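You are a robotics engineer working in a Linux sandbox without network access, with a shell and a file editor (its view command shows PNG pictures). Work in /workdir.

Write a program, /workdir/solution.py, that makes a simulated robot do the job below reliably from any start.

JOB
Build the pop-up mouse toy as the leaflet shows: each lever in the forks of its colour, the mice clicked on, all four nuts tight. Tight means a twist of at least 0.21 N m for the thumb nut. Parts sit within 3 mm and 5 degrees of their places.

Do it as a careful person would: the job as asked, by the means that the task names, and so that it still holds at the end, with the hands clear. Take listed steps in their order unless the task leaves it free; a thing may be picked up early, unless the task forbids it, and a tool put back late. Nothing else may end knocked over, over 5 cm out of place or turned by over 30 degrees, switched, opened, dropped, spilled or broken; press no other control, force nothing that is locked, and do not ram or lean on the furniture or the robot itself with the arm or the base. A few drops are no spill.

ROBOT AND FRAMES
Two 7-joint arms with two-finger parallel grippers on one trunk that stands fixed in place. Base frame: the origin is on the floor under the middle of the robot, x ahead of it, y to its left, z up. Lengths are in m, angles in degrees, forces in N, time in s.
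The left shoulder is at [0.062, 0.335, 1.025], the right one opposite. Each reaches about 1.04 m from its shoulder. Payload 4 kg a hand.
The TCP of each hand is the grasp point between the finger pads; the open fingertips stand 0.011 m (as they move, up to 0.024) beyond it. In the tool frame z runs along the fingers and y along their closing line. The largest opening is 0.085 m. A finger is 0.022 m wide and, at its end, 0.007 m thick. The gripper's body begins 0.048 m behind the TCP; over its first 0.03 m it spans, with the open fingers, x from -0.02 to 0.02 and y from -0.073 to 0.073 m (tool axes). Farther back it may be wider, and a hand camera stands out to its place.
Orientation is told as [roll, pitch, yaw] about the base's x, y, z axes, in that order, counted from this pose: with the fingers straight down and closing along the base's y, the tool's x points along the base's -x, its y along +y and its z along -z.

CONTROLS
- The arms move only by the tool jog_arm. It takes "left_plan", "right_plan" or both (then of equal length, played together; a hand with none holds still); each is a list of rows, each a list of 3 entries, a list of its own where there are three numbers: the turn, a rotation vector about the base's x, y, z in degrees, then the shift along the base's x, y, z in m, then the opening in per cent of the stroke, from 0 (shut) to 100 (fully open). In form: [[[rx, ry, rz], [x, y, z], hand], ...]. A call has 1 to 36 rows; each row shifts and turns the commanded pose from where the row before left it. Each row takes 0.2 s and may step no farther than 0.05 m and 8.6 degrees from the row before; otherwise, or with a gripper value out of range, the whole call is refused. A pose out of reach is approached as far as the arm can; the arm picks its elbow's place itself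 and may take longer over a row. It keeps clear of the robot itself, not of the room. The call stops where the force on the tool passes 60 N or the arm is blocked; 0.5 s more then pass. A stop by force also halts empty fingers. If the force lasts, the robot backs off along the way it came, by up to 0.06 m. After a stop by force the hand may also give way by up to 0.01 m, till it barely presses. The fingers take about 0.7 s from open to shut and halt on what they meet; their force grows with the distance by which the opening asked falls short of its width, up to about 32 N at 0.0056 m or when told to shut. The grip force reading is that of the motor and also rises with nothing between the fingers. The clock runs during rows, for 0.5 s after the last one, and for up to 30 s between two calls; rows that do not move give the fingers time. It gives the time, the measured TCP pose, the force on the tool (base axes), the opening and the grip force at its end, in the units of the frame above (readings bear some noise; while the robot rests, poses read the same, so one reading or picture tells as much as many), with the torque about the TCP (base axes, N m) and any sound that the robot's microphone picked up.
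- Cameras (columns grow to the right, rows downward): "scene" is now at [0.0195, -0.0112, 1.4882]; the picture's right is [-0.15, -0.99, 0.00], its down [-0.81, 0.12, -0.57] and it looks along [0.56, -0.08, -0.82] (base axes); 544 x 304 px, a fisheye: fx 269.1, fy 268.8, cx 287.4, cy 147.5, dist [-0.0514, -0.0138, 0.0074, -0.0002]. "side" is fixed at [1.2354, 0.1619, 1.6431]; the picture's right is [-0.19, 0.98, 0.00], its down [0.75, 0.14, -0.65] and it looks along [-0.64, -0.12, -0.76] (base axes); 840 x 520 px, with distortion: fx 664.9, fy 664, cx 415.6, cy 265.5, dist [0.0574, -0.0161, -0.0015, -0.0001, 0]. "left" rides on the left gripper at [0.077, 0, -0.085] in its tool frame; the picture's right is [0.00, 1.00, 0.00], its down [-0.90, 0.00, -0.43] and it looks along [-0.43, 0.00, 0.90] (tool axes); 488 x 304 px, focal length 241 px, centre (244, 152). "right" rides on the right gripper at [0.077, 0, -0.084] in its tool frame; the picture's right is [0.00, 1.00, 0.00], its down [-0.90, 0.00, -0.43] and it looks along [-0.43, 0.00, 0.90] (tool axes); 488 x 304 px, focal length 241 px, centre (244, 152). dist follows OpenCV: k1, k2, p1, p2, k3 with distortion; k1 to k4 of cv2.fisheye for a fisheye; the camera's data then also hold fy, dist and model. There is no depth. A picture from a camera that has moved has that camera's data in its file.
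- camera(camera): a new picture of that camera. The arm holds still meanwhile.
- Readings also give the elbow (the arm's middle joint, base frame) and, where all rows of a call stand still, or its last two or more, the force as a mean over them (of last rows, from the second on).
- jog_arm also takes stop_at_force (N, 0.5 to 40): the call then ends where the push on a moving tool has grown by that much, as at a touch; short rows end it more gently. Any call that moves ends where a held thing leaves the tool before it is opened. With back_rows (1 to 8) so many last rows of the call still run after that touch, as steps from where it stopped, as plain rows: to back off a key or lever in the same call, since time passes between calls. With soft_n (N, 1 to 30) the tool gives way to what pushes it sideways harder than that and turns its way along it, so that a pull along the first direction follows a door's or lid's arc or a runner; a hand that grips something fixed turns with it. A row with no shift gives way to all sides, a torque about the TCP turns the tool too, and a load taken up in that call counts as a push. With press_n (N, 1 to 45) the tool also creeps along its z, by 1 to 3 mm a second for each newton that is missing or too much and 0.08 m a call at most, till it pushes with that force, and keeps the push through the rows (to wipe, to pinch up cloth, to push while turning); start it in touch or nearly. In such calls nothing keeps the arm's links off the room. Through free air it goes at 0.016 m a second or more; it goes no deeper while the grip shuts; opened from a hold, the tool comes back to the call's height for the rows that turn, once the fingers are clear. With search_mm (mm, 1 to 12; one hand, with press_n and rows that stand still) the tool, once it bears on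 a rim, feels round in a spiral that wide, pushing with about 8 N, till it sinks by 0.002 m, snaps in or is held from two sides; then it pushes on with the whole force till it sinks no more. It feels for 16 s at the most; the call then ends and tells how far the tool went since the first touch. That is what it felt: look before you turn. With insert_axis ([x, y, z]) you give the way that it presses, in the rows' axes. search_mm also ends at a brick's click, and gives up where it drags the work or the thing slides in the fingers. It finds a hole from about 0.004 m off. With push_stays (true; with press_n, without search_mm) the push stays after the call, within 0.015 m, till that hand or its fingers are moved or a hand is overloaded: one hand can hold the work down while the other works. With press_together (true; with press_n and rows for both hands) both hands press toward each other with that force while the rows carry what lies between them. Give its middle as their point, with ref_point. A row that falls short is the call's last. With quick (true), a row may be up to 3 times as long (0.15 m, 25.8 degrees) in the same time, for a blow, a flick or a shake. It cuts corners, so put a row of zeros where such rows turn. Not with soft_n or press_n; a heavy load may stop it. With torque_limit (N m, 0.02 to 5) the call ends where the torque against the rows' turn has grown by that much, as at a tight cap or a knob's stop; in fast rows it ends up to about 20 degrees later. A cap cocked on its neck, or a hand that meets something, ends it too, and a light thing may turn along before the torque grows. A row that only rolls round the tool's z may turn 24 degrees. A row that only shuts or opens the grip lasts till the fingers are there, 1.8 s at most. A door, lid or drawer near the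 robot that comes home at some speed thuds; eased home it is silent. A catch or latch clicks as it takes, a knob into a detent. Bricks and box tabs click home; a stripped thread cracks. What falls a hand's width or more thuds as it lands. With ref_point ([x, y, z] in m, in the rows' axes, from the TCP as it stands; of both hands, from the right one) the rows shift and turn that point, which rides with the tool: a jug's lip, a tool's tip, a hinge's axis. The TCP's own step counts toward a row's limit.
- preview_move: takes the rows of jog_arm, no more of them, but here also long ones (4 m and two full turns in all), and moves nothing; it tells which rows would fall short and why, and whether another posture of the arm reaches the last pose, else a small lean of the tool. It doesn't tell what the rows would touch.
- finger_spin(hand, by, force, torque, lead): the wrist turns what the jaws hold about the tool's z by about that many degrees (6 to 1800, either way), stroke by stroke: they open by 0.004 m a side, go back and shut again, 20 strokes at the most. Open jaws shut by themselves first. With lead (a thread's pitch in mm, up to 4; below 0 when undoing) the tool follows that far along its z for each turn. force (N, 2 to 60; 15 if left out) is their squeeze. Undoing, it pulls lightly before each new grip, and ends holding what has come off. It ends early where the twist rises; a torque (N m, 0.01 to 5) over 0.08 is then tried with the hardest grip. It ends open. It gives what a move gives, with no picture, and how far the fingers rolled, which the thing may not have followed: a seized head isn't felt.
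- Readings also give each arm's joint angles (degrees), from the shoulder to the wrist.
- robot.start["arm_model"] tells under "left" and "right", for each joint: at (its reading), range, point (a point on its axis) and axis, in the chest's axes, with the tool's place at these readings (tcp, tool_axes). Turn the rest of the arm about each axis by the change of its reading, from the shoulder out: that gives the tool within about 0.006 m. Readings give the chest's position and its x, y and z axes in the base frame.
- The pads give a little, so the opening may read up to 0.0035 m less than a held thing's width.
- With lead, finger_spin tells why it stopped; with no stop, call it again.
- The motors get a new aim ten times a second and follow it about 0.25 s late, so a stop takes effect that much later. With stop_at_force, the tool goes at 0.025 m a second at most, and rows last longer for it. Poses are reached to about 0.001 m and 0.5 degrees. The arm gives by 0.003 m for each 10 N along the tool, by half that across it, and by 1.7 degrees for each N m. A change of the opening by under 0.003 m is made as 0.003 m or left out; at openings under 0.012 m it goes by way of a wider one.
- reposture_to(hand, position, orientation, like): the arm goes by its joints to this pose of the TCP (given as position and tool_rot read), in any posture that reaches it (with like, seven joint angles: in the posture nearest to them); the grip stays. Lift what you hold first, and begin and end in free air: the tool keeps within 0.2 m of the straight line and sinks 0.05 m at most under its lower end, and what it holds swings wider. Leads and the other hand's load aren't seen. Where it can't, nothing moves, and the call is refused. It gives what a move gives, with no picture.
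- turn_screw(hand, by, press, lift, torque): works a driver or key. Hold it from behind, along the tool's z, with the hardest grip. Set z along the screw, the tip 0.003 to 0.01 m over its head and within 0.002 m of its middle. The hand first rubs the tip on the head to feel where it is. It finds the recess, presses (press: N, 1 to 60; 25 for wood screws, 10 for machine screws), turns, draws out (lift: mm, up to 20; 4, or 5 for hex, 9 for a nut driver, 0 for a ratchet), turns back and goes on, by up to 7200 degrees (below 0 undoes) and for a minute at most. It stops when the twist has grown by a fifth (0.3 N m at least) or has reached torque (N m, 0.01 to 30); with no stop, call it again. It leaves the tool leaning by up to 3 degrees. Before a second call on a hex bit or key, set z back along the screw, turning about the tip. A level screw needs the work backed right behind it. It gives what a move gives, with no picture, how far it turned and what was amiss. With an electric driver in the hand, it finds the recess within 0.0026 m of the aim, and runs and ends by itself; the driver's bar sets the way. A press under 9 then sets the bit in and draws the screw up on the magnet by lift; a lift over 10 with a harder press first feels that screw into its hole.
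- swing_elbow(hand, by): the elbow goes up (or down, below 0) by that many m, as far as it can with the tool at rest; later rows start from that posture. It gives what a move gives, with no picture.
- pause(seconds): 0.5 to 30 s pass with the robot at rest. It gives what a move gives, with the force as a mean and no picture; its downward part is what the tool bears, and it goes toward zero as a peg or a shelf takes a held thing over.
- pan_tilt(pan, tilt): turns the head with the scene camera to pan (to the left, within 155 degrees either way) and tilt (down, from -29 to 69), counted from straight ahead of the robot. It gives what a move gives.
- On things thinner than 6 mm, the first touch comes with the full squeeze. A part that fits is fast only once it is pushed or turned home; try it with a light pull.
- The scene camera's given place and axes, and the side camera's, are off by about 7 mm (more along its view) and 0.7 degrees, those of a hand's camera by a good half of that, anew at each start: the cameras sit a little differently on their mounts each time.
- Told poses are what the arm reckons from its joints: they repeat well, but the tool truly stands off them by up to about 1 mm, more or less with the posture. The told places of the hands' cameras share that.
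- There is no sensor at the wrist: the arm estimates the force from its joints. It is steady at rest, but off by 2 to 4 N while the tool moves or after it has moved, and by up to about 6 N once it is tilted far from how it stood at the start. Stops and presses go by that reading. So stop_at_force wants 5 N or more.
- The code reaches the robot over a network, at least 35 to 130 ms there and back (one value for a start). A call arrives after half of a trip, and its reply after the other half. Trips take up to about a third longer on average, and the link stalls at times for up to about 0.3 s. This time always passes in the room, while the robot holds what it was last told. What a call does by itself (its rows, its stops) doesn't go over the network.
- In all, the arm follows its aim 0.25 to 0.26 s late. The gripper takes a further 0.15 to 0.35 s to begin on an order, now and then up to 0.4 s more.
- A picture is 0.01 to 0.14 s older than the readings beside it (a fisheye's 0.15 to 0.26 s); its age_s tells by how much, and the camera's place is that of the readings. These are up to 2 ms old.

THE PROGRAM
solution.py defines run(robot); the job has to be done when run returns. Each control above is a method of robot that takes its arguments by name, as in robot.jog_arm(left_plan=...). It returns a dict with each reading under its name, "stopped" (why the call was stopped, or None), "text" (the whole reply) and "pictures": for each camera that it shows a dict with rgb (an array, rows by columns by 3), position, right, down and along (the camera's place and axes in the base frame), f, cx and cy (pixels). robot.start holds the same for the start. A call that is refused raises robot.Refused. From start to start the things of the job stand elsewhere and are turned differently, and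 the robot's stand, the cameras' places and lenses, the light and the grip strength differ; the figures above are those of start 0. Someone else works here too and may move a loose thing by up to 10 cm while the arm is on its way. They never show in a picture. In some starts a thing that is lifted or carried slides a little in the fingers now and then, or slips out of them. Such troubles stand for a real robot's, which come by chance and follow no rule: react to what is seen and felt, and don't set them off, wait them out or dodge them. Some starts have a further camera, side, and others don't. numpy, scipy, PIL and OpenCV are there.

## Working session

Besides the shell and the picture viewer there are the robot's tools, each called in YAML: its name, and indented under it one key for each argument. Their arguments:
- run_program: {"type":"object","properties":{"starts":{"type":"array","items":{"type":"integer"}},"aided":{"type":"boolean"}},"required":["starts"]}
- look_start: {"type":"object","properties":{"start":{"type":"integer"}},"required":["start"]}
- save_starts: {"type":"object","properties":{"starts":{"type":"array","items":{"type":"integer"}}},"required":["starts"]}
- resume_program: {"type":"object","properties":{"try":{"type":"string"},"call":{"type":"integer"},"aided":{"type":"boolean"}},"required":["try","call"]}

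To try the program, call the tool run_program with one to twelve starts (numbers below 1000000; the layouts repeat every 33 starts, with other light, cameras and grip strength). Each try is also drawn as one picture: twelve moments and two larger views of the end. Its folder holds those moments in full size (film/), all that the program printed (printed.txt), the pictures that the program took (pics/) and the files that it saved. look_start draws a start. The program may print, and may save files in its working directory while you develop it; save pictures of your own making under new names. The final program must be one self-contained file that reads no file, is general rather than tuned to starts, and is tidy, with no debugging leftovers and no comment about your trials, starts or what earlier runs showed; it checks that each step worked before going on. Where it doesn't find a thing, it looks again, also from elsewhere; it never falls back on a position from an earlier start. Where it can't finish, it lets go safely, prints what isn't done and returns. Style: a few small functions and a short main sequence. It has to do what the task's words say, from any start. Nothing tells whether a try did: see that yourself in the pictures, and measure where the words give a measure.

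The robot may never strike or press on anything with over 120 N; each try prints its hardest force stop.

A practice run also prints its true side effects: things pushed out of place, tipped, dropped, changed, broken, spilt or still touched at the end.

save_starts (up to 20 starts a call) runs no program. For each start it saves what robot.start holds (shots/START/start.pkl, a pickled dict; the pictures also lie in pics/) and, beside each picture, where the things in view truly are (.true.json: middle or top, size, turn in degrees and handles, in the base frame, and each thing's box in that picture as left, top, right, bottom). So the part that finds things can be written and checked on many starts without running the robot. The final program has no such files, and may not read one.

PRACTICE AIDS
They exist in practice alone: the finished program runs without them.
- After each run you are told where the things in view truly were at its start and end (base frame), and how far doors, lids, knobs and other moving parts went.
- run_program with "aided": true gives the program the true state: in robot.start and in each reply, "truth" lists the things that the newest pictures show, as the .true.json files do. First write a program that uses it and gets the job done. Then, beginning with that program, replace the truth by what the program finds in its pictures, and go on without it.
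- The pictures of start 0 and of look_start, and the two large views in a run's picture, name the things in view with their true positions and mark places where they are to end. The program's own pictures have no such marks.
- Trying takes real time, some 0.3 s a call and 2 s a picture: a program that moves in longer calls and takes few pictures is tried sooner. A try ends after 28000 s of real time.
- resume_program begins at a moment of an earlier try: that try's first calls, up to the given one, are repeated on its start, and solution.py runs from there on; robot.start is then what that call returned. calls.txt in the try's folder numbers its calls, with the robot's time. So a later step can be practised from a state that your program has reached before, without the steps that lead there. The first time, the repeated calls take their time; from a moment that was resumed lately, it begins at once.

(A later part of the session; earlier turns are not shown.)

```bash
cd /workdir && ls && wc -l src/* && cat src/a_geom* src/b_parts*
```

```text
__pycache__
dev
pics
runs
shots
solution.py
src
start0
  171 src/a_geom.py
  209 src/b_parts.py
  165 src/c_vision.py
  180 src/d_find.py
  189 src/e_arm.py
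  231 src/f_bench.py
  421 src/g_job.py
 1566 total
from collections import Counter, namedtuple
from contextlib import suppress
from functools import lru_cache
from itertools import cycle, islice, product

import cv2
import numpy as np
from scipy.spatial import ConvexHull, cKDTree
from scipy.spatial.transform import Rotation

# ---------------------------------------------------------------- geometry
MM = 0.001
UP = np.array([0.0, 0.0, 1.0])
norm = np.linalg.norm


def pose(at=(0, 0, 0), **turns):
    """A 4x4 pose; the turns x=, y=, z= (degrees) follow each other about its own axes."""
    T = np.eye(4)
    T[:3, 3] = at
    if turns:
        T[:3, :3] = Rotation.from_euler("".join(turns).upper(), [list(turns.values())], degrees=True).as_matrix()[0]
    return T


def mm(*values):
    return np.array(values, float) * MM


def inv(T):
    return np.linalg.inv(T)


def moved(T, points):
    return np.asarray(points) @ T[:3, :3].T + T[:3, 3]


def shifted(T, by):
    return pose(by) @ T


def turned(T, rotation_vector, about):
    D = pose(about)
    D[:3, :3] = Rotation.from_rotvec(rotation_vector, degrees=True).as_matrix()
    return D @ shifted(T, -np.asarray(about))


def turn_between(A, B):
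    return Rotation.from_matrix(B[:3, :3] @ A[:3, :3].T).as_rotvec(degrees=True)


def unit(v):
    return v / (norm(v, axis=-1, keepdims=True) + 1e-12)


def dot(a, b):
    return (a * b).sum(-1)


def heading(v):
    return np.degrees(np.arctan2(v[..., 1], v[..., 0]))


def wrap(degrees):
    return (degrees + 180) % 360 - 180


def angle(a, b):
    return np.degrees(np.arccos(np.clip(dot(unit(a), unit(b)), -1, 1)))


def box(xs, ys, zs):
    return np.array(list(product(xs, ys, zs)), float) * MM


def lathe(profile, at=(0, 0, 0), sides=24, **turns):
    """The points of a turned solid; the profile holds (radius, height) in mm."""
    a = np.arange(sides) * 2 * np.pi / sides
    rings = [np.c_[r * np.cos(a), r * np.sin(a), np.full(sides, z)] for r, z in profile]
    return moved(pose(mm(*at), **turns), np.vstack(rings) * MM)


def spot(radius, at, proud=0.06, **turns):
    """A painted disc or the mouth of a hole, lying in a face."""
    return lathe([(radius, -0.3), (radius, proud)], at, 16, **turns)


def ball(radius, at):
    return lathe([(radius * np.cos(a), radius * np.sin(a)) for a in (-1.2, -0.6, 0, 0.6, 1.2)], at, 10)


class Solid:
    """A union of convex hulls."""

    def __init__(self, *pieces):
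        self.hulls = [ConvexHull(points) for points in pieces]
        planes = [np.unique(h.equations.round(7), axis=0) for h in self.hulls]
        self.planes = np.vstack(planes)
        self.first = np.cumsum([0] + [len(p) for p in planes[:-1]])
        self.corners = np.vstack(pieces)
        self.middle = (self.corners.min(0) + self.corners.max(0)) / 2
        self.radius = norm(self.corners - self.middle, axis=1).max()

    def distance(self, points):
        """Roughly how far the points lie outside."""
        d = points @ self.planes[:, :3].T + self.planes[:, 3]
        return np.maximum.reduceat(d, self.first, axis=1).min(1)

    def hides(self, eye, points, margin=0.3 * MM):
        """Whether the solid lies between the eye and each point."""
        length = norm(points - eye, axis=1, keepdims=True)
        rays = (points - eye) / length
        hidden = norm(np.cross(rays, self.middle - eye), axis=1) < self.radius
        rate = (rays[hidden] @ self.planes[:, :3].T + 1e-9).astype(np.float32)
        t = -(self.planes[:, :3] @ eye + self.planes[:, 3]).astype(np.float32) / rate
        enter = np.maximum.reduceat(np.where(rate < 0, t, 0), self.first, axis=1)
        leave = np.minimum.reduceat(np.where(rate > 0, t, 9), self.first, axis=1)
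        hidden[hidden] = (np.minimum(leave, length[hidden] - margin) - enter > 0.1 * MM).any(1)
        return hidden


class Shape(Solid):
    """Coloured convex pieces, with points along their edges and on their faces."""

    def __init__(self, *pieces, pitch=1.5 * MM):
        super().__init__(*(points for _, points in pieces))
        rows = [row for hull in self.hulls for row in self.edge_points(hull, pitch)]
        point, along, n1, n2 = map(np.array, zip(*rows))
        bend = (n1 * n2).sum(1, keepdims=True)
        bare = np.ones(len(point), bool)
        for a, b in ((n1, n2), (n2, n1)):
            bare &= self.distance(point + 3e-5 * (a - unit(b - bend * a))) > 0
        self.point, self.along, self.n1, self.n2 = (a[bare] for a in (point, along, n1, n2))
        self.sharp = bend[bare, 0] < 0.75
        rows = [(c, *row) for (c, _), hull in zip(pieces, self.hulls) for row in self.face_points(hull, 2 * pitch)]
        colour, skin, normal = map(np.array, zip(*rows))
        bare = self.distance(skin + 3e-5 * normal) > 0
        self.colour, self.skin, self.normal = colour[bare], skin[bare], normal[bare]
        self.cloud = np.vstack([self.skin, self.point[self.sharp]])

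    @staticmethod
    def edge_points(hull, pitch):
        for i, k in product(range(len(hull.simplices)), range(3)):
            j = hull.neighbors[i, k]
            n1, n2 = hull.equations[i, :3], hull.equations[j, :3]
            if j > i and n1 @ n2 < 0.9999:
                a, b = hull.points[np.delete(hull.simplices[i], k)]
                count = int(np.ceil(norm(b - a) / pitch - 0.3))
                for t in (np.arange(count) + 0.5) / max(count, 1):
                    yield a + t * (b - a), unit(b - a), n1, n2

    @staticmethod
    def face_points(hull, pitch):
        a, b, c = hull.points[hull.simplices].transpose(1, 0, 2)
        area = np.cumsum(norm(np.cross(b - a, c - a), axis=1))
        count = max(int(hull.area / pitch ** 2), 24)
        k = np.searchsorted(area, (np.arange(count) + 0.5) / count * area[-1])
        weights = np.random.default_rng(0).dirichlet((1, 1, 1), count)
        return zip(np.einsum("nk,nkd->nd", weights, hull.points[hull.simplices[k]]), hull.equations[k, :3])

    def edges(self, eye):
        """The indices of the edge points seen from the eye."""
        sight = unit(eye - self.point)
        f1, f2 = (sight * self.n1).sum(1), (sight * self.n2).sum(1)
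        seen = np.flatnonzero(((f1 > 0) != (f2 > 0)) | (self.sharp & (f1 > 0)))
        return seen[~self.hides(eye, self.point[seen])]

    def faces(self, eye):
        """The indices of the face points seen from the eye."""
        seen = np.flatnonzero((unit(eye - self.skin) * self.normal).sum(1) > 0.3)
        return seen[~self.hides(eye, self.skin[seen])]


# ---------------------------------------------------------------- the things, in mm
TABLE = 0.750
ROWS = {"red": 69, "green": 23, "blue": -23, "white": -69}
STUDS = list(product((50, -18), (104, -104)))


def base_pieces():
    pieces = [("wood", box((-68.7, 68.7), (-119.7, 119.7), (0, 14))), ("wood", box((16, 28), (-84, 84), (14, 29))),
              ("wood", box((-68, -62), (-84, 84), (14, 22.5)))]
    pieces += [("", lathe([(4, 14), (4, 89), (3, 90)], (u, v, 0), 16)) for u, v in STUDS]
    horn = [(11, 31), (11, 43.2), (6.9, 43.2), (3.4, 38), (3.4, 31)]
    for (colour, row), side in product(ROWS.items(), (-1, 1)):
        faces = (row + 7.2 * side, row + 14 * side)
        pieces.append((colour, box((-54, -32), faces, (14, 31))))
        pieces += [(colour, np.array([mm(-43 + end * u, v, z) for v in faces for u, z in horn])) for end in (-1, 1)]
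    return pieces


def lever_shape(colour):
    paw = "dark" if colour == "white" else "white"
    toes = [(paw, spot(2.75, (u, side * v, 9))) for side in (-1, 1) for u, v in ((-46.1, 9.15), (-40.5, 3.45))]
    return Shape(("wood", box((-62, 80), (-6, 6), (-5, 5))), (colour, box((-62, -32), (-17, 17), (5, 9))),
                 ("wood", lathe([(3, -13), (3, 13)], sides=12, x=90)), ("wood", lathe([(6, 5), (6, 17)], (65, 0, 0))),
                 ("wood", lathe([(3.5, 17), (3.5, 25), (2.3, 27)], (65, 0, 0), 16)),
                 (paw, spot(5.8, (-51.7, 0, 9))), *toes, pitch=2 * MM)


MOUSE_BODY = ("grey", lathe([(11, 0), (11, 10), (10.4, 14), (8.5, 18), (5.6, 22), (2.3, 25)]))


def mouse_shape():
    pieces = [MOUSE_BODY, ("pink", ball(2.1, (0, 0, 25.4))), ("", spot(5.3, (0, 0, 0), x=180))]
    for side in (-1, 1):
        pieces += [("pink", lathe([(4.4, -0.85), (4.4, 0.85)], (3.7, side * 7.1, 18.2), 12, z=-14 * side, y=90)),
                   ("dark", ball(1.3, (-6.6, side * 3.6, 18.5)))]
    return Shape(*pieces, pitch=1.2 * MM)


def spacer_shape():
    return Shape(("wood", lathe([(10, -28), (10, 28)])), ("dark", spot(5, (0, 0, 28))),
                 ("dark", spot(5, (0, 0, -28), x=180)))


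def board_pieces(*at):
    pieces = [("yellow", box((-48, 48), (-120, 120), (0, 8)))] + [("", spot(4.65, (u - 16, v, 8))) for u, v in STUDS]
    pieces += [("", lathe([(17.85, 7.7), (17.85, 8.06)], (0, v, 0), 40)) for v in ROWS.values()]
    return [(colour, points + mm(*at)) for colour, points in pieces]


def nut_shape():
    lobes = [("dark", lathe([(3.5, -7.5), (3.5, 7.5)], moved(pose(z=a), [11, 0, 0]), 12)) for a in range(0, 360, 45)]
    ends = [piece for z, x in ((7.5, 0), (-7.5, 180)) for piece in
            (("brass", spot(6.2, (0, 0, z), x=x)), ("dark", spot(4, (0, 0, z), 0.12, x=x)))]
    return Shape(("dark", lathe([(12.5, -7.5), (12.5, 7.5)], sides=16)), *lobes, *ends, pitch=1.2 * MM)


def tray_shape(*fittings):
    rims = [box((s * 141, s * 145), (-135, 135), (0, 13)) for s in (-1, 1)]
    rims += [box((-145, 145), (s * 131, s * 135), (0, 13)) for s in (-1, 1)]
    return Shape(("teal", box((-142, 142), (-132, 132), (0, 5))), *[("wood", p) for p in (*rims, *fittings)], pitch=4 * MM)


def fingertip(gap):
    """How far the fingertips stand beyond the TCP at this opening (mm)."""
    return np.interp(gap, (0, 25, 40, 60, 85), (24, 24, 22.5, 19, 11))


@lru_cache(None)
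def finger_solid(gap):
    g, tip = gap / 2, fingertip(gap)
    pad = np.vstack([box((-7.5, 7.5), (g, g + 7), [tip]), box((-11, 11), (g, g + 7.5), (tip - 38, tip - 4))])
    back = np.vstack([box((-8, 8), (g + 1, g + 13), (tip - 38, tip - 16)), box((-8, 8), [g + 7.5], [tip - 9])])
    links = np.vstack([box((-20, 20), (g - 4, g + 20), [tip - 39]), box((-20, 20), (min(g, 20), max(g + 32, 62)), (tip - 52, -75))])
    return Solid(*[piece * [1, side, 1] for piece in (pad, back, links) for side in (-1, 1)])


@lru_cache(None)
def hand_solid(gap):
    return Solid(*[hull.points for hull in finger_solid(gap).hulls], box((-31, 31), (-43, 43), (-100, -48)),
                 lathe([(40, -100), (48, -330)], sides=12), box((30, 99), (-15, 15), (-117, -78)),
                 box((-58, -30), (-18, 18), (-126, -79)), box((20, 75), (-48, 48), (-200, -140)))


def hand(at, yaw, lean=0):
    """The tool pointing down; at yaw 180 its camera is on the far side, and a lean lifts the camera."""
    return pose(at, z=yaw, y=180 + lean)


Hold = namedtuple("Hold", "pose width rough")


def grips(width, places, yaws, leans=(0,), depth=4, rise=0.1, rough=0, **side):
    """Holds whose fingertips go so deep past a place in the part (mm). A rough one serves only to move the part on the table."""
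    return [Hold(pose(mm(*place), **side) @ hand(mm(0, 0, rise * abs(lean)), yaw, lean) @ pose(mm(0, 0, depth - fingertip(width))), width, rough)
            for place, yaw, lean in product(places, yaws, leans)]


def crosswise(width, places):
    """Holds from above on a round part that lies on its side."""
    return [hold for roll in range(-21, 22, 7)
            for hold in grips(width, places, (0, 180), LEANS, 7 - abs(roll) / 5, rise=0.07, rough=1 + abs(roll) / 5, z=roll, y=-90)]


def circle(step, end=360, start=0, **turns):
    return [pose(z=a, **turns) for a in np.arange(start, end, step)]


class Kind:
    """A sort of thing: its shape, how it rests as a rule and after a fall, poses of it that look much alike, and its holds."""

    def __init__(self, name, shape, rests, tumbles=(), twins=(), lift=0.0, tilt=0.2, sketch=None, holds=()):
        self.name, self.shape, self.sketch, self.tilt = name, shape, sketch or shape, tilt
        self.holds, self.tools = holds, np.array([hold.pose for hold in holds])
        self.twins = [pose(shape.middle) @ T @ pose(-shape.middle) for T in twins]
        self.attitudes = [*rests, *tumbles]
        self.rests = [self.resting(T, (0, 0, TABLE + lift * MM)) for T in rests]
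        self.spills = [self.resting(T, (0, 0, TABLE + z * MM)) for T in self.attitudes for z in (3, 14, 30, 50, 78) if lift]

    def resting(self, T, place):
        """The pose with the attitude of T in which the thing rests on this place."""
        return shifted(T, place - np.r_[moved(T, self.shape.middle)[:2], moved(T, self.shape.corners)[:, 2].min()])


LEANS, STEEP, AROUND = range(-40, 41, 10), range(-50, 51, 10), range(0, 360, 15)
BASE = Kind("base", Shape(*base_pieces(), pitch=2.5 * MM), circle(4),
            holds=grips(28, [(-43, 23, 35), (-43, -23, 35)], (0, 180), range(-20, 21, 10), rise=0))
TOY = Kind("base with the board", Shape(*base_pieces(), *board_pieces(16, 0, 70), pitch=2.5 * MM), circle(4))
LEVER_HOLDS = (grips(12, [(u, 0, 1) for u in (30, 40, 50, 58, 65)], (0, 180), LEANS, rise=0.11)
               + grips(12, [(65, 0, 11)], AROUND, LEANS, rough=1)
               + [hold for width, roll in ((10, 90), (12, 180), (10, -90))
                  for hold in grips(width, [(22, 0, 0), (38, 0, 0)], (0, 180), (-20, 0, 20), rough=1, x=roll)])
LEVERS = [Kind(f"{colour} lever", lever_shape(colour), circle(6), circle(6, y=5, x=85) + circle(6, y=5, x=-85) + circle(6, y=-8, x=180),
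               twins=[pose(x=a) for a in range(-60, 61, 20)], lift=10, tilt=6, holds=LEVER_HOLDS) for colour in ROWS]
MOUSE = Kind("mouse", mouse_shape(), [pose()] + circle(20, y=97), circle(20, y=127), circle(24), lift=2.5, tilt=5, sketch=Shape(MOUSE_BODY),
             holds=grips(22, [(0, 0, 6.5)], np.arange(0, 360, 22.5), STEEP, rise=0.09) + crosswise(22, [(0, 0, 10)]))
SPACER = Kind("spacer", spacer_shape(), [pose()] + circle(10, 180, y=90), lift=2.5, tilt=1,
              holds=grips(20, [(0, 0, 10)], range(0, 360, 30), STEEP, rise=0) + crosswise(20, [(0, 0, z) for z in (-15, 0, 15)]))
BOARD = Kind("board", Shape(*board_pieces(0, 0, 0), pitch=2.5 * MM), circle(4, 180), lift=21, tilt=0.5,
             holds=grips(33, [(u, v, 5) for u in (-31.5, 31.5) for v in (-23, 23)], (90, 270)))
NUT = Kind("nut", nut_shape(), [pose()], circle(20, 180, y=90), twins=circle(11.25, 45), lift=2.5, tilt=6,
           holds=grips(29, [(0, 0, 0)], AROUND, LEANS, rise=0.05) + grips(29, [(0, 0, 0)], AROUND, STEEP, rough=1)
           + grips(29, [(0, 0, 0)], AROUND, LEANS, depth=1, rough=2.5))
RACK = Kind("lever tray", tray_shape(*[box((u - 4, u + 4), (-120, 120), (5, 14)) for u in (10, 100)]), circle(3, 31, -30))
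TRAY = Kind("spacer tray", tray_shape(*[lathe([(3, 5), (3, 21)], (-20, v, 0), 8) for v in (-96, -32, 32, 96)]), circle(3, 31, -30))
LEAFLET = Kind("leaflet", Shape(("white", moved(pose(y=30), box((0, 1), (-214, 214), (1, 9)))), pitch=6 * MM), circle(2, 31, -30))
STUD_TIP = Shape(("", lathe([(4, 78), (4, 89), (3, 90)])), pitch=0.6 * MM)
LEAFLET_ROOM = Shape(("", np.vstack([box((0, 320), (-226, 226), [0]), box([160], (-226, 226), [277])])), pitch=6 * MM)


class Thing:
    def __init__(self, kind, T, score=0.0):
        self.kind, self.shape, self.pose, self.score = kind, kind.shape, T, score
        self.fast = False  # clicked on or screwed tight

    @property
    def middle(self):
        return moved(self.pose, self.shape.middle)

    @property
    def tilt(self):
        return angle(self.pose[:3, 2], UP)

    @property
    def cloud(self):
        return moved(self.pose, self.shape.cloud)

    def distance(self, points):
        return self.shape.distance(moved(inv(self.pose), np.atleast_2d(points)))


class FingerOutline:
    """Edges of the open fingers that the hand's own camera sees, in the tool frame."""
    LINES = [[9.91, -49.02, 7.09, 9.96, -43.93, 6.92], [7.36, -42.54, 10.19, -5.19, -42.54, 10.22],
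             [-11.36, -42.55, 6.45, -11.46, -42.54, -25.34], [11.06, -43.16, 4.17, 11.19, -43.06, -25.89],
             [11.06, -48.11, 5.33, 11.06, -48.35, -24.02], [10.97, -48.32, -27.69, 10.86, -44.66, -27.51],
             [11.61, -49.8, 0.05, 11.86, -55.3, -4.99], [7.56, -54.24, -12.83, 7.03, -54.72, -24.96],
             [25.71, -34.86, -33.13, 25.13, -34.06, -29.96], [13.15, -43.37, -30.69, 13.13, -43.45, -34.27],
             [19.74, -38.04, -30.86, 18.11, -41.43, -31.22], [11.52, -68.22, -34.57, 10.48, -70.75, -33.17]]

    def __init__(self):
        ends = np.reshape(self.LINES, (-1, 2, 3)) * MM
        a, b = np.vstack([ends, ends * [1, -1, 1]]).transpose(1, 0, 2)
        self.point = np.linspace(a, b, 7).reshape(-1, 3)
        self.along = np.tile(unit(b - a), (7, 1))

    def edges(self, eye):
        return np.arange(len(self.point))


class Seat:
    """Where a part belongs on the base. It meets the seat at the height entry and is in below bite (mm); lean limits the hand."""

    def __init__(self, name, kind, place, entry, bite, lean, turns=360, on=None):
        self.name, self.kind, self.pose, self.entry, self.bite = name, kind, pose(mm(*place)), entry * MM, bite * MM
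        self.lean, self.turns, self.on = lean, circle(turns), on
        self.hover = self.entry + (0.025 if kind is NUT else 0.012)  # from where the camera sees part and seat at once


CORNERS = dict(zip(("rear left", "rear right", "front left", "front right"), STUDS))
FORKS = [Seat(kind.name, kind, (-43, v, 34), 14, 8, 31) for kind, v in zip(LEVERS, ROWS.values())]
STEPS = [FORKS,
         [Seat(f"mouse on the {fork.name}", MOUSE, (22, v, 51), 10, 9, 21, on=fork) for fork, v in zip(FORKS, ROWS.values())],
         [Seat(f"{corner} spacer", SPACER, (u, v, 42), 76, 72, 21, 15) for corner, (u, v) in CORNERS.items()],
         [Seat("cheese board", BOARD, (16, 0, 70), 20, 14, 3, 180)],
         [Seat(f"{corner} nut", NUT, (u, v, 85.5), 13, 9, 3, 15) for corner, (u, v) in CORNERS.items()]]
LID = STEPS[3][0]
SEATS = [seat for step in STEPS for seat in step]
```

```bash
cd /workdir && cat src/c_vision* 
```

```text
# ---------------------------------------------------------------- seeing
# Hue (degrees), saturation and brightness of each colour.
COLOURS = {"red": ((-15, 17), (0.4, 2), (0.25, 2)), "green": ((84, 140), (0.25, 2), (0.2, 2)),
           "blue": ((198, 240), (0.28, 2), (0.25, 2)), "white": (None, (-1, 0.17), (0.66, 2)),
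           "grey": (None, (-1, 0.2), (0.3, 0.93)), "dark": (None, (-1, 2), (-1, 0.45)),
           "pink": ((-45, 16), (0.12, 0.5), (0.4, 2)), "wood": ((22, 62), (0.2, 0.66), (0.4, 2)),
           "yellow": ((43, 70), (0.2, 2), (0.5, 2)), "teal": ((150, 195), (0.13, 0.55), (0.2, 2)),
           "brass": ((20, 65), (0.15, 2), (0.35, 2))}


def ramp(value, limits, width):
    return np.clip(np.minimum(value - limits[0], limits[1] - value) / width + 0.5, 0, 1)


def sample(image, pixels):
    if not pixels.size:
        return np.zeros(pixels.shape[:-1] + image.shape[2:])
    flat = pixels.reshape(-1, pixels.shape[-2], 2).astype(np.float32)
    return cv2.remap(image, flat, None, cv2.INTER_LINEAR).reshape(pixels.shape[:-1] + image.shape[2:])


def camera_frame(picture):
    T = pose(picture["position"])
    T[:3, :3] = Rotation.from_matrix(np.array([picture[k] for k in ("right", "down", "along")]).T).as_matrix()
    return T


class View:
    """A picture of a hand's camera: its colours, its edges, and the pixels that the hand leaves free."""

    def __init__(self, picture, frame, gains=(1, 1, 1), tool=None, gap=None):
        self.rgb = picture["rgb"].astype(np.float32)
        self.shade = 0.5 if frame[2, 3] < TABLE + 0.3 else 1  # a hand close by takes light away
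        self.frame, self.eye = frame, frame[:3, 3]
        self.f, self.centre = picture["f"], np.array([picture["cx"], picture["cy"]]) - 0.5
        fine = cv2.GaussianBlur(cv2.resize(self.rgb, None, fx=2, fy=2, interpolation=cv2.INTER_CUBIC), (0, 0), 1)
        gx, gy = cv2.Sobel(fine, -1, 1, 0) / 4, cv2.Sobel(fine, -1, 0, 1) / 4
        self.tensor = np.dstack([(gx * gx).mean(2), (gx * gy).mean(2), (gy * gy).mean(2)])
        balanced = np.minimum(cv2.GaussianBlur(self.rgb, (0, 0), 0.6) * gains / 255, min(gains))
        self.hsv = cv2.cvtColor(balanced.astype(np.float32), cv2.COLOR_RGB2HSV)
        self.maps = {}
        self.inside = np.pad(np.ones(np.subtract(self.rgb.shape[:2], 4), np.float32), 2)
        self.free, self.tool, self.fingers = self.inside.copy(), tool, tool is not None and finger_solid(gap)
        for hull in self.fingers.hulls if self.fingers else ():
            cv2.fillConvexPoly(self.free, cv2.convexHull(self.project(moved(tool, hull.points)).round().astype(np.int32)), 0)
        self.free = cv2.erode(self.free, np.ones((3, 3)))

    def project(self, points):
        local = (points - self.eye) @ self.frame[:3, :3]
        return local[..., :2] / np.maximum(local[..., 2:], 0.01) * self.f + self.centre

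    def sees(self, points):
        return sample(self.free, self.project(np.atleast_2d(points))) > 0.5

    def colour(self, name):
        if name not in self.maps:
            hue, saturation, (dim, bright) = COLOURS[name]
            h, s, v = cv2.split(self.hsv)
            self.maps[name] = ramp(s, saturation, 0.08) * ramp(v, (dim * self.shade, bright), 0.15)
            if hue:
                self.maps[name] *= ramp(wrap(h - np.mean(hue)) + np.mean(hue), hue, 6).astype(np.float32)
        return self.maps[name]

    def lines(self):
        """The directions of the edges, in the table's axes, as three pictures."""
        if "lines" not in self.maps:
            xx, xy, yy = cv2.split(cv2.resize(self.tensor, None, fx=0.5, fy=0.5, interpolation=cv2.INTER_AREA))
            (a, b), (c, d) = unit(self.frame[:2, :2]).tolist()
            parts = (a * a * xx + 2 * a * b * xy + b * b * yy, a * c * xx + (a * d + b * c) * xy + b * d * yy,
                     c * c * xx + 2 * c * d * xy + d * d * yy)
            self.maps["lines"] = [cv2.GaussianBlur(part / (xx + yy + 40), (0, 0), 0.6) for part in parts]
        return self.maps["lines"]

    def strength(self, pixels, normals):
        """How strong an edge lies across each normal."""
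        xx, xy, yy = np.moveaxis(sample(self.tensor, pixels * 2 + 0.5), -1, 0)
        nx, ny = normals[..., 0], normals[..., 1]
        across = xx * nx * nx + 2 * xy * nx * ny + yy * ny * ny
        return np.sqrt(np.maximum(across - 1.5 * (xx + yy - across), 0))

    def nearest_edges(self, pixels, normals, reach):
        """The way along each normal to the likeliest edge, and the trust in it."""
        steps = np.arange(-reach - 1, reach + 1.01, 0.25)
        g = self.strength(pixels[:, None] + steps[:, None] * normals[:, None], normals[:, None])
        mid = g[:, 1:-1]
        merit = (mid > g[:, :-2]) * (mid >= g[:, 2:]) * mid / (mid + 10) * np.exp(-0.85 * (steps[1:-1] / reach) ** 2)
        k = merit.argmax(1)
        a, b, c = (g[np.arange(len(g)), k + i] for i in range(3))
        way = steps[k + 1] + 0.25 * np.clip(0.5 * (a - c) / (a - 2 * b + c - 1e-6), -1, 1)
        return way, (merit.max(1) > 0) * b ** 2 / (b ** 2 + 36)

    def bare(self, points, others):
        """Which points neither the fingers nor other things hide."""
        def hidden(solid, T, among):
            return solid.hides(moved(inv(T), self.eye), moved(inv(T), points[among]))

        bare = (sample(self.inside, self.project(points)) > 0.5) & (points[:, 2] > TABLE + 0.5 * MM)
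        doubt = bare & ~self.sees(points)
        if self.fingers and doubt.any():
            bare[doubt] = ~hidden(self.fingers, self.tool, doubt)
        for thing in others:
            bare[bare] = ~hidden(thing.shape, thing.pose, bare)
        return bare

    def outline(self, shape, T, others=()):
        """The edge points of a shape that show in this view, with their normals in the picture."""
        k = shape.edges(moved(inv(T), self.eye))
        k = k[self.bare(moved(T, shape.point[k]), others)]
        points = moved(T, shape.point[k])
        tangent = unit(self.project(points + 1e-4 * shape.along[k] @ T[:3, :3].T) - self.project(points))
        return points, tangent[:, ::-1] * [1, -1]


def fit(shape, T, views, spread, others=(), reaches=(4, 2.5, 1.5, 1.2), about=None, axes=np.eye(3)):
    """Slides a shape onto the edges in the views; spread is the trust in T (mm and degrees, by axis)."""
    about = moved(T, shape.middle) if about is None else about
    scale = np.kron(np.diag([MM, np.pi / 180]), axes) * np.array(spread, float)
    start, x = T, np.zeros(6)
    for reach in reaches:
        rows, ways, trusts = [], [], []
        for view in views:
            points, normals = view.outline(shape, T, others)
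            pixels = view.project(points)
            way, trust = view.nearest_edges(pixels, normals, reach)
            depth = (points - view.eye) @ view.frame[:3, 2]
            pull = np.c_[normals * view.f, -((pixels - view.centre) * normals).sum(1)] @ view.frame[:3, :3].T / depth[:, None]
            rows.append(np.c_[pull, np.cross(points - about - scale[:3] @ x, pull)] @ scale)
            ways.append(way)
            trusts.append(trust)
        J, way, trust = map(np.concatenate, (rows, ways, trusts))
        step = np.zeros(6)
        for _ in range(4):
            w = trust / (1 + ((way - J @ step) / (0.35 * reach)) ** 2)
            step = np.linalg.solve((J.T * w) @ J + np.eye(6), (J.T * w) @ way - x)
        x += step
        T = shifted(turned(start, np.degrees(scale[3:] @ x), about), scale[:3] @ x)
    return T


def calibrate(pictures, tools):
    """How the camera truly sits against its told place, and its white balance, both from the open fingers."""
    mounts = [inv(tool) @ camera_frame(p) for p, tool in zip(pictures, tools)]
    mount = pose(np.mean(mounts, 0)[:3, 3])
    mount[:3, :3] = Rotation.from_matrix(np.mean(mounts, 0)[:3, :3]).as_matrix()
    dim = np.median([np.sqrt(np.minimum(p["rgb"].max(2), 130) / 130) * 255 for p in pictures], 0)
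    view = View(dict(pictures[0], rgb=np.dstack([dim] * 3)), tools[0] @ mount)
    fingers = FingerOutline()
    points, normals = view.outline(fingers, tools[0])

    def clearness(points):
        g = view.strength(view.project(points), normals)
        return (g / (g + 15)).mean(-1)

    shifts = box(*[np.arange(-reach, reach, 0.8) for reach in (11, 11, 19)]) @ view.frame[:3, :3].T
    likeliest = shifts[np.argsort(-np.concatenate([clearness(points + part[:, None]) for part in np.array_split(shifts, 8)]))[:30]]
    fits = [fit(fingers, shifted(tools[0], shift), [view], (9, 9, 9, 0.8, 0.8, 0.8), reaches=(3, 2, 1.5, 1.5), about=view.eye) for shift in likeliest]
    T = max(fits, key=lambda T: clearness(moved(T @ inv(tools[0]), points)))
    flanks = view.project(moved(T, box([11], (-45.5, 45.5), range(-22, 0, 2))))
    grey = np.median([sample(p["rgb"].astype(np.float32), flanks) for p in pictures], (0, 1))
    return inv(mount) @ inv(T) @ view.frame @ BIAS, np.array([1.04, 1.01, 0.95]) * grey.mean() / grey


BIAS = pose(mm(0, -1.3, -0.5))
```

```bash
cd /workdir && cat src/d_find* 
```

```text
# ---------------------------------------------------------------- finding
SURE = 0.48  # the likeness from which a thing counts as seen


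def screens(things, shape, T, views):
    """The things that may hide a part of this shape in the views."""
    sights = np.vstack([np.linspace(moved(T, shape.middle), view.eye, 20) for view in views])
    return [t for t in things if t.kind not in (RACK, TRAY, LEAFLET) and t.distance(sights).min() < shape.radius + 0.01]


def facing(views, point, count=4):
    """The nearest views that show a point."""
    return sorted((v for v in views if v.sees(point)[0]), key=lambda v: norm(v.eye - point))[:count]


def likeness(shape, T, views, others=(), nudges=np.eye(4)[None]):
    """How well edges and colours bear out a shape at T, for each small nudge of it (0 to 1)."""
    def pixels(points):
        return view.project(np.einsum("nij,pj->npi", nudges[:, :3, :3], points, optimize=True) + nudges[:, None, :3, 3])

    edges, colours = [], {}
    for view in views:
        points, normals = view.outline(shape, T, others)
        every = len(points) // 400 + 1
        g = view.strength(pixels(points[::every]), normals[::every])
        edges.append(g / (g + 7))
        k = shape.faces(moved(inv(T), view.eye))
        k = k[view.bare(moved(T, shape.skin[k]), others)]
        for name in set(shape.colour[k]) - {""}:
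            points = moved(T, shape.skin[k][shape.colour[k] == name])
            colours.setdefault(name, []).append(sample(view.colour(name), pixels(points[::len(points) // 100 + 1])))
    if not colours:
        return np.zeros(len(nudges))
    colours = [np.hstack(c) for c in colours.values()]
    weights = [c.shape[1] ** 0.5 for c in colours]
    edges = np.hstack(edges)
    return 0.6 * edges.sum(1) / (edges.shape[1] + 5) + 0.4 * np.average([c.mean(1) for c in colours], 0, weights)


def shake(shape, T, views, spread, others=(), scales=(1, 0.6, 0.3), count=150):
    """The best of many poses around T, and its likeness."""
    dice = np.random.default_rng(0)
    for scale in scales:
        x = dice.normal(size=(count, 6)) * spread * scale
        x[0] = 0
        about = moved(T, shape.middle)
        nudges = np.tile(np.eye(4), (count, 1, 1))
        nudges[:, :3, :3] = Rotation.from_rotvec(x[:, 3:], degrees=True).as_matrix()
        nudges[:, :3, 3] = about + x[:, :3] * MM - nudges[:, :3, :3] @ about
        scores = likeness(shape, T, views, others, nudges)
        T = nudges[scores.argmax()] @ T
    return scores.max(), T


def best(scored, count):
    return [T for _, T in sorted(scored, key=lambda pair: -pair[0])[:count]]


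def settle(kind, guesses, views, others=(), play=3.0, lift=None, tilt=None):
    """The thing that the views show near one of the guessed poses; play, lift (mm) and tilt say how far off it may be."""
    shape, tilt = kind.shape, tilt or kind.tilt
    spread = np.array([play, play, lift or min(tilt + 0.7, 3), tilt, tilt, min(np.degrees(3 * MM / shape.radius), 8)])
    guesses = best([shake(shape, T, views, spread, others) for T in guesses], 3)
    if kind.twins:
        guesses = best([shake(shape, T @ twin, views, spread, others, (0.3,), 40) for T in guesses for twin in kind.twins], 4)
        guesses = [shake(shape, T, views, spread, others, (0.6, 0.3))[1] for T in guesses]
    fits = [fit(shape, T, views, 2 * spread, others, (*wide, 2.5, 1.5, 1.5, 1.2)) for T in guesses for wide in ((), (6, 4))]
    return max((Thing(kind, T, likeness(shape, T, views, others)[0]) for T in fits), key=lambda thing: thing.score)


class Map:
    """The views laid over each other on level planes above the table."""
    LEVEL = 6 * MM

    def __init__(self, views, low, high, mirages=()):
        self.views, self.low, self.high, self.layers = views, np.array(low), np.array(high), {}
        self.mirages = mirages

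    def layer(self, name, level, cell):
        """A colour's share in each cell, or with name 0 to 2 a part of the tensor of the edges."""
        if (name, level, cell) not in self.layers:
            if cell > 2:
                fine = self.layer(name, level, 2)
                layer = cv2.resize(fine, None, fx=2 / cell, fy=2 / cell, interpolation=cv2.INTER_AREA)
            else:
                total, count = np.zeros((2, *((self.high - self.low) / (2 * MM)).astype(int)), np.float32)
                for view in self.views:
                    to_table = np.array([[0, 2 * MM, self.low[0] + MM], [2 * MM, 0, self.low[1] + MM], [0, 0, TABLE + level * self.LEVEL]])
                    lens = np.array([[view.f, 0, view.centre[0]], [0, view.f, view.centre[1]], [0, 0, 1]])
                    H = lens @ view.frame[:3, :3].T @ (to_table - np.outer(view.eye, [0, 0, 1]))
                    free, image = (cv2.warpPerspective(a, H, total.shape[::-1], flags=cv2.INTER_LINEAR | cv2.WARP_INVERSE_MAP)
                                   for a in (view.free, view.colour(name) if name in COLOURS else view.lines()[name]))
                    total += free * image
                    count += free
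                layer = total / (count + 0.3)
            self.layers[name, level, cell] = layer
        return self.layers[name, level, cell]

    @staticmethod
    def marks(shape, T):
        """The traits by which a resting shape shows from above, each a list of (layer, place, weight)."""
        eye = moved(inv(T), UP * 99)
        k = shape.faces(eye)
        skin, names = moved(T, shape.skin[k]), shape.colour[k]
        traits = {}
        for name in set(names) - {""}:
            points = skin[names == name][::(names == name).sum() // 25 + 1]
            traits[name] = [(name, p, 1 / len(points)) for p in points]
        k = shape.edges(eye)
        points, along = moved(T, shape.point[k]), unit(shape.along[k] @ T[:3, :3].T)
        lengthwise = np.abs(along @ T[:3, 1]) < 0.7
        for way in (True, False):
            chosen = np.flatnonzero(lengthwise == way)[::(lengthwise == way).sum() // 24 + 1]
            traits[way] = [(i, p, w / len(chosen)) for p, (x, y, _) in zip(points[chosen], along[chosen])
                           for i, w in enumerate((y * y - 0.3, -2 * x * y, x * x - 0.3))]
        halo = (points + np.multiply.outer((-7 * MM, 7 * MM), np.cross(along, UP))).reshape(-1, 3)
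        gap, nearest = cKDTree(skin[:, :2]).query(halo[:, :2])
        for name in set(names) & {"dark", "grey", "yellow", *ROWS}:
            out = halo[(gap > 5 * MM) & (names[nearest] == name)]
            out = out[::len(out) // 16 + 1]
            traits[name] += [(name, p, -0.8 / len(out)) for p in out]
        return list(traits.values())

    def response(self, trait, cell):
        total = np.zeros_like(self.layer(0, 1, cell))
        for name, p, weight in trait:
            layer = self.layer(name, round((p[2] - TABLE) / self.LEVEL), cell)
            i, j = np.round(p[:2] / (cell * MM)).astype(int)
            rows, columns = (slice(max(-d, 0), max(n - max(d, 0), 0)) for d, n in zip((i, j), total.shape))
            total[rows, columns] += np.float32(weight) * layer[rows.start + i:rows.stop + i, columns.start + j:columns.stop + j]
        return np.log(np.maximum(total, 0) + 0.04)

    def hints(self, kind, rests):
        """Sets of poses at which a thing of this kind may be, the likeliest first."""
        cell = 2 if kind.shape.radius < 0.05 else 4
        scores = np.array([np.mean([self.response(t, cell) for t in self.marks(kind.sketch, T)], 0) for T in rests], np.float16)
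        top = np.exp(scores.max(0).astype(np.float32))
        for _ in range(40):
            i, j = np.unravel_index(top.argmax(), top.shape)
            at = np.r_[self.low + (np.array([i, j]) + 0.5) * cell * MM, 0]
            yield [shifted(rests[k], at) for k in np.argsort(-scores[:, i, j])[:19 if kind is MOUSE else 3 if rests is kind.rests else 10]]
            cv2.circle(top, (int(j), int(i)), int(18 / cell), 0, -1)

    def examine(self, kind, guesses, known, **play):
        """The thing near the guesses; it scores less where a close look was in vain, and nothing if it is another lever."""
        views = facing(self.views, moved(guesses[0], kind.shape.middle))
        if not views:
            return Thing(kind, guesses[0])
        thing = settle(kind, guesses, views, screens(known, kind.shape, guesses[0], views), **play)
        thing.score -= 0.02 * bool(play) + 0.06 * sum(norm(thing.middle - place) < 0.02 for place in self.mirages)
        if kind in LEVERS and kind is not max(LEVERS, key=lambda other: likeness(other.shape, thing.pose, views)[0]):
            thing.score = 0
        return thing

    def find(self, kind, count, known, earlier=()):
        """Up to count things of a kind that are not among the known ones; if in doubt, also tumbled or on top of others."""
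        def taken(T, among):
            core = moved(T, kind.shape.hulls[0].points.mean(0))
            return any(other.distance(core)[0] < 1.5 * MM for other in among)

        found, things = [self.examine(kind, [T], known) for T in earlier], []
        for rests, spare, play in ((kind.rests, 3 if count > 1 else 1, {}), (kind.spills, 4, dict(lift=5, tilt=6))):
            clear = [thing for thing in things if thing.score > (0.52 if kind is MOUSE else 0.62)]
            if rests and len(clear) < count:
                hints = (guesses for guesses in self.hints(kind, rests) if not taken(guesses[0], known + clear))
                found += [self.examine(kind, guesses, known, **play) for guesses in islice(hints, count - len(clear) + spare)]
                things = []
                for thing in sorted(found, key=lambda thing: -thing.score):
                    if thing.score > SURE and not taken(thing.pose, known + things):
                        things.append(thing)
        return things[:count]

    def clutter(self, known):
        """Points over whatever else lies on the table."""
        other = 1 - np.maximum(self.layer("wood", 2, 4), self.layer("teal", 2, 4)) > 0.75
        cells = np.argwhere(cv2.morphologyEx(other.astype(np.uint8), cv2.MORPH_OPEN, np.ones((12, 12))))
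        points = np.c_[self.low + (cells + 0.5) * 4 * MM, np.full(len(cells), TABLE + 0.03)]
        return points[cKDTree(np.vstack([t.cloud[:, :2] for t in known])).query(points[:, :2])[0] > 0.012]
```

```bash
cd /workdir && cat src/e_arm* 
```

```text
# ---------------------------------------------------------------- the arms
class Mishap(Exception):
    """A step went wrong; a new try may mend it."""


class Arm:
    UPPER, FORE, WRIST, REACH = 0.421, 0.3145, 0.3095, 0.726
    OVERHEAD = TABLE + 0.11  # nothing but the leaflet stands this high
    GIVE = 0.3 * MM  # sideways, for each newton

    def __init__(self, robot, side):
        self.robot, self.side, self.sign = robot, side, 1 if side == "left" else -1
        self.shoulder = np.array([0.061, 0.332 * self.sign, 1.025])
        self.home = hand((0.40, 0.56 * self.sign, 1.0), 180 + 25 * self.sign)
        self.reading = robot.start
        self.aim, self.opening = self.tool, 85
        self.fix, self.gains = None, None
        self.held, self.hold, self.origin, self.width = None, None, None, 0
        self.clicked = False

    @property
    def tool(self):
        roll, pitch, yaw = self.reading[f"{self.side}_tool_rot"]
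        return pose(self.reading[f"{self.side}_position"], z=yaw, y=pitch, x=roll) @ pose(y=180)

    @property
    def gap(self):
        return self.reading[f"{self.side}_finger_gap"] / MM

    @property
    def flipped(self):
        """Whether the upper arm has passed over the vertical, which leaves the first joint little range."""
        return self.reading[f"{self.side}_joint angles"][1] < 0

    @property
    def force(self):
        return np.array(self.reading[f"{self.side}_wrist_force"])

    def effort(self, T, lift=0.04):
        """How awkward each of these tool poses is; endless if it, or the pose so much higher, is out of reach."""
        x, z = T[..., :3, 0], T[..., :3, 2]
        wrist = T[..., :3, 3] - self.WRIST * z - self.shoulder
        span, raised = norm(wrist, axis=-1), norm(wrist + lift * UP, axis=-1)
        side = unit(np.cross(UP, wrist))
        bend = np.arccos(np.clip((span ** 2 + self.FORE ** 2 - self.UPPER ** 2) / (2 * span * self.FORE), -1, 1))[..., None]
        forearm = np.cos(bend) * unit(wrist) + np.sin(bend) * np.cross(side, unit(wrist))
        hinge = unit(np.cross(forearm, z))
        q5, q6 = angle(hinge, side), angle(forearm, z)
        q7, lean = angle(x, np.cross(z, hinge)), angle(z, -UP)
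        twist = np.abs(wrap(heading(self.upright(T)) - heading(wrist)))
        easy = (span > 0.28) & (raised < self.REACH) & (q5 < 95) & (q6 > 12) & (q6 < 105) & (np.maximum(q7, twist) < 160)
        cost = (lean / 22) ** 2 + (q5 / 60) ** 2 + (q7 / 120) ** 4 + np.maximum(raised - 0.70, 0) / 0.015
        return np.where(easy, cost, np.inf)

    @staticmethod
    def upright(T):
        """The tool's x once the tool is swung to point straight down."""
        x, z = T[..., :3, 0], T[..., :3, 2]
        return x + x[..., 2:] / (1.000001 - z[..., 2:]) * (z - UP)

    def split(self, T):
        """A pose as place, swing from the vertical and twist, the last counted without passing the wrist's stop."""
        swing = unit(np.cross(-UP, T[:3, 2])) * angle(-UP, T[:3, 2])
        bearing = heading(T[:3, 3] - self.WRIST * T[:3, 2] - self.shoulder)
        return np.r_[T[:3, 3], swing, bearing + wrap(heading(self.upright(T)) - bearing)]

    def between(self, A, B):
        a, b = self.split(A), self.split(B)
        count = int(max(norm(b[:3] - a[:3]) / 0.008, norm(b[3:] - a[3:]) / 1.3)) + 2
        return [turned(hand(v[:3], v[6] + 180), v[3:6], v[:3]) for v in np.linspace(a, b, count)[1:]]

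    def lowest(self, T, opening=0):
        points = hand_solid(round(opening or self.opening or self.gap)).corners
        if self.held:
            points = np.vstack([points, moved(inv(self.hold), self.held.shape.corners)])
        return moved(T, points)[:, 2].min()

    def aloft(self, T):
        """The pose raised clear of the table's things."""
        return self.raised(T, max(self.OVERHEAD - self.lowest(T), 0))

    def raised(self, T, by):
        """The pose so much higher, and drawn in if it is then out of reach."""
        T = shifted(T, UP * by)
        wrist = T[:3, 3] - self.WRIST * T[:3, 2] - self.shoulder
        excess = max(norm(wrist[:2]) - np.sqrt(self.REACH ** 2 - wrist[2] ** 2), 0)
        return shifted(T, -excess * unit(wrist * [1, 1, 0]))

    def call(self, control, **options):
        self.reading = getattr(self.robot, control)(**options)
        self.clicked |= "heard: snap" in self.reading["text"]
        if self.held:
            self.held.pose = self.tool @ inv(self.hold)
        return self.reading["stopped"]

    def follow(self, legs, step=0.047, rest=0, loaded=False, **options):
        """Runs along chains of poses; gives the reason if the arm stopped on the way."""
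        rows, percent = [], round(self.opening / 0.85, 1)
        for leg in legs:
            for T, after in zip(leg, leg[1:] + [None]):
                if after is None or norm((after - self.aim)[:3, 3]) > step or norm(turn_between(self.aim, after)) > 8.2:
                    count = int(max(norm((T - self.aim)[:3, 3]) / step, norm(turn_between(self.aim, T)) / 8.2) - 1e-6) + 1
                    for left in range(count, 0, -1):
                        turn, shift = (turn_between(self.aim, T) / left).round(1), ((T - self.aim)[:3, 3] / left).round(4)
                        self.aim = shifted(turned(self.aim, turn, self.aim[:3, 3]), shift)
                        rows.append([turn.tolist(), shift.tolist(), percent])
        rows += [[[0, 0, 0], [0, 0, 0], percent]] * rest
        stopped = None
        while rows and not stopped:
            stopped = self.call("jog_arm", **{f"{self.side}_plan": rows[:36]}, **options)
            rows = rows[36:]
        off, turn = (self.tool - self.aim)[:3, 3], turn_between(self.aim, self.tool)
        if stopped:
            self.aim = self.tool
        elif not loaded and not options:
            share = 0.4 if norm(off) < 0.004 and norm(turn) < 2.5 else 1
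            self.aim = shifted(turned(self.aim, share * turn, self.aim[:3, 3]), share * off)
        return stopped

    def move(self, T, **options):
        return self.follow([self.between(self.aim, T)], **options)

    def travel(self, T):
        """Goes to a pose over the tops of the things."""
        start, end = self.aloft(self.aim), self.aloft(T)
        legs = [self.between(self.aim, start), [self.aloft(P) for P in self.between(start, end)], self.between(end, T)]
        stopped = self.follow(legs, rest=1)
        if stopped or norm((self.tool - T)[:3, 3]) > 0.005 or norm(turn_between(self.tool, T)) > 3:
            raise Mishap(stopped or f"the {self.side} arm fell short")

    def rise(self, by):
        return self.move(self.raised(self.aim, by), step=0.02, rest=1)

    def over(self, T):
        return (self.tool - T)[2, 3]

    def press(self, T, force, depth):
        """Presses down in small steps, each set back on the plumb line through T, until a click, this force, or this depth under T."""
        idle = self.force
        for _ in range(40):
            load = self.force - idle
            if self.clicked or load[2] > force or self.over(T) < -depth:
                break
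            drift = (self.tool - T)[:3, 3] - self.GIVE * load
            aim = turned(self.aim, 0.7 * turn_between(self.tool, T), self.aim[:3, 3])
            self.move(shifted(aim, np.r_[-0.8 * drift[:2], -2.2 * MM]), loaded=True)
        self.move(self.tool, step=0.008, rest=1, loaded=True)

    def set_opening(self, opening):
        self.opening = min(opening, 85)
        self.follow([], rest=3)

    def straighten(self):
        """Goes home by the joints, elbow up."""
        self.move(self.aloft(self.aim))
        with suppress(self.robot.Refused):
            self.call("reposture_to", hand=self.side, position=self.home[:3, 3].tolist(), orientation=[0, 0, -155 * self.sign],
                      like=[-34 * self.sign, 20, 0, 90, 0, 70, 0])
        self.aim = self.tool
        with suppress(Mishap):
            self.park()

    def park(self):
        if norm((self.aim - self.home)[:3, 3]) > 0.01:
            self.travel(self.home)

    def picture(self):
        return self.robot.camera(camera=self.side)["pictures"][self.side]

    def view(self, picture, tool):
        return View(picture, camera_frame(picture) @ self.fix, self.gains, tool, round(self.gap))

    def look(self):
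        return self.view(self.picture(), self.tool)

    def sweep(self, shift):
        """Views from above of this arm's half of the table."""
        self.opening, pictures, tools = 85, [], []
        for row, x in enumerate((0.74, 0.58, 0.42)):
            for y in (0.1, 0.3, 0.5)[::(-1) ** row]:
                self.travel(hand(shift + (x, y * self.sign, 0.97), 180, 25))
                pictures.append(self.picture())
                tools.append(self.tool)
        self.park()
        if self.fix is None:
            self.fix, self.gains = calibrate(pictures, tools)
        return [self.view(picture, tool) for picture, tool in zip(pictures, tools)]
```

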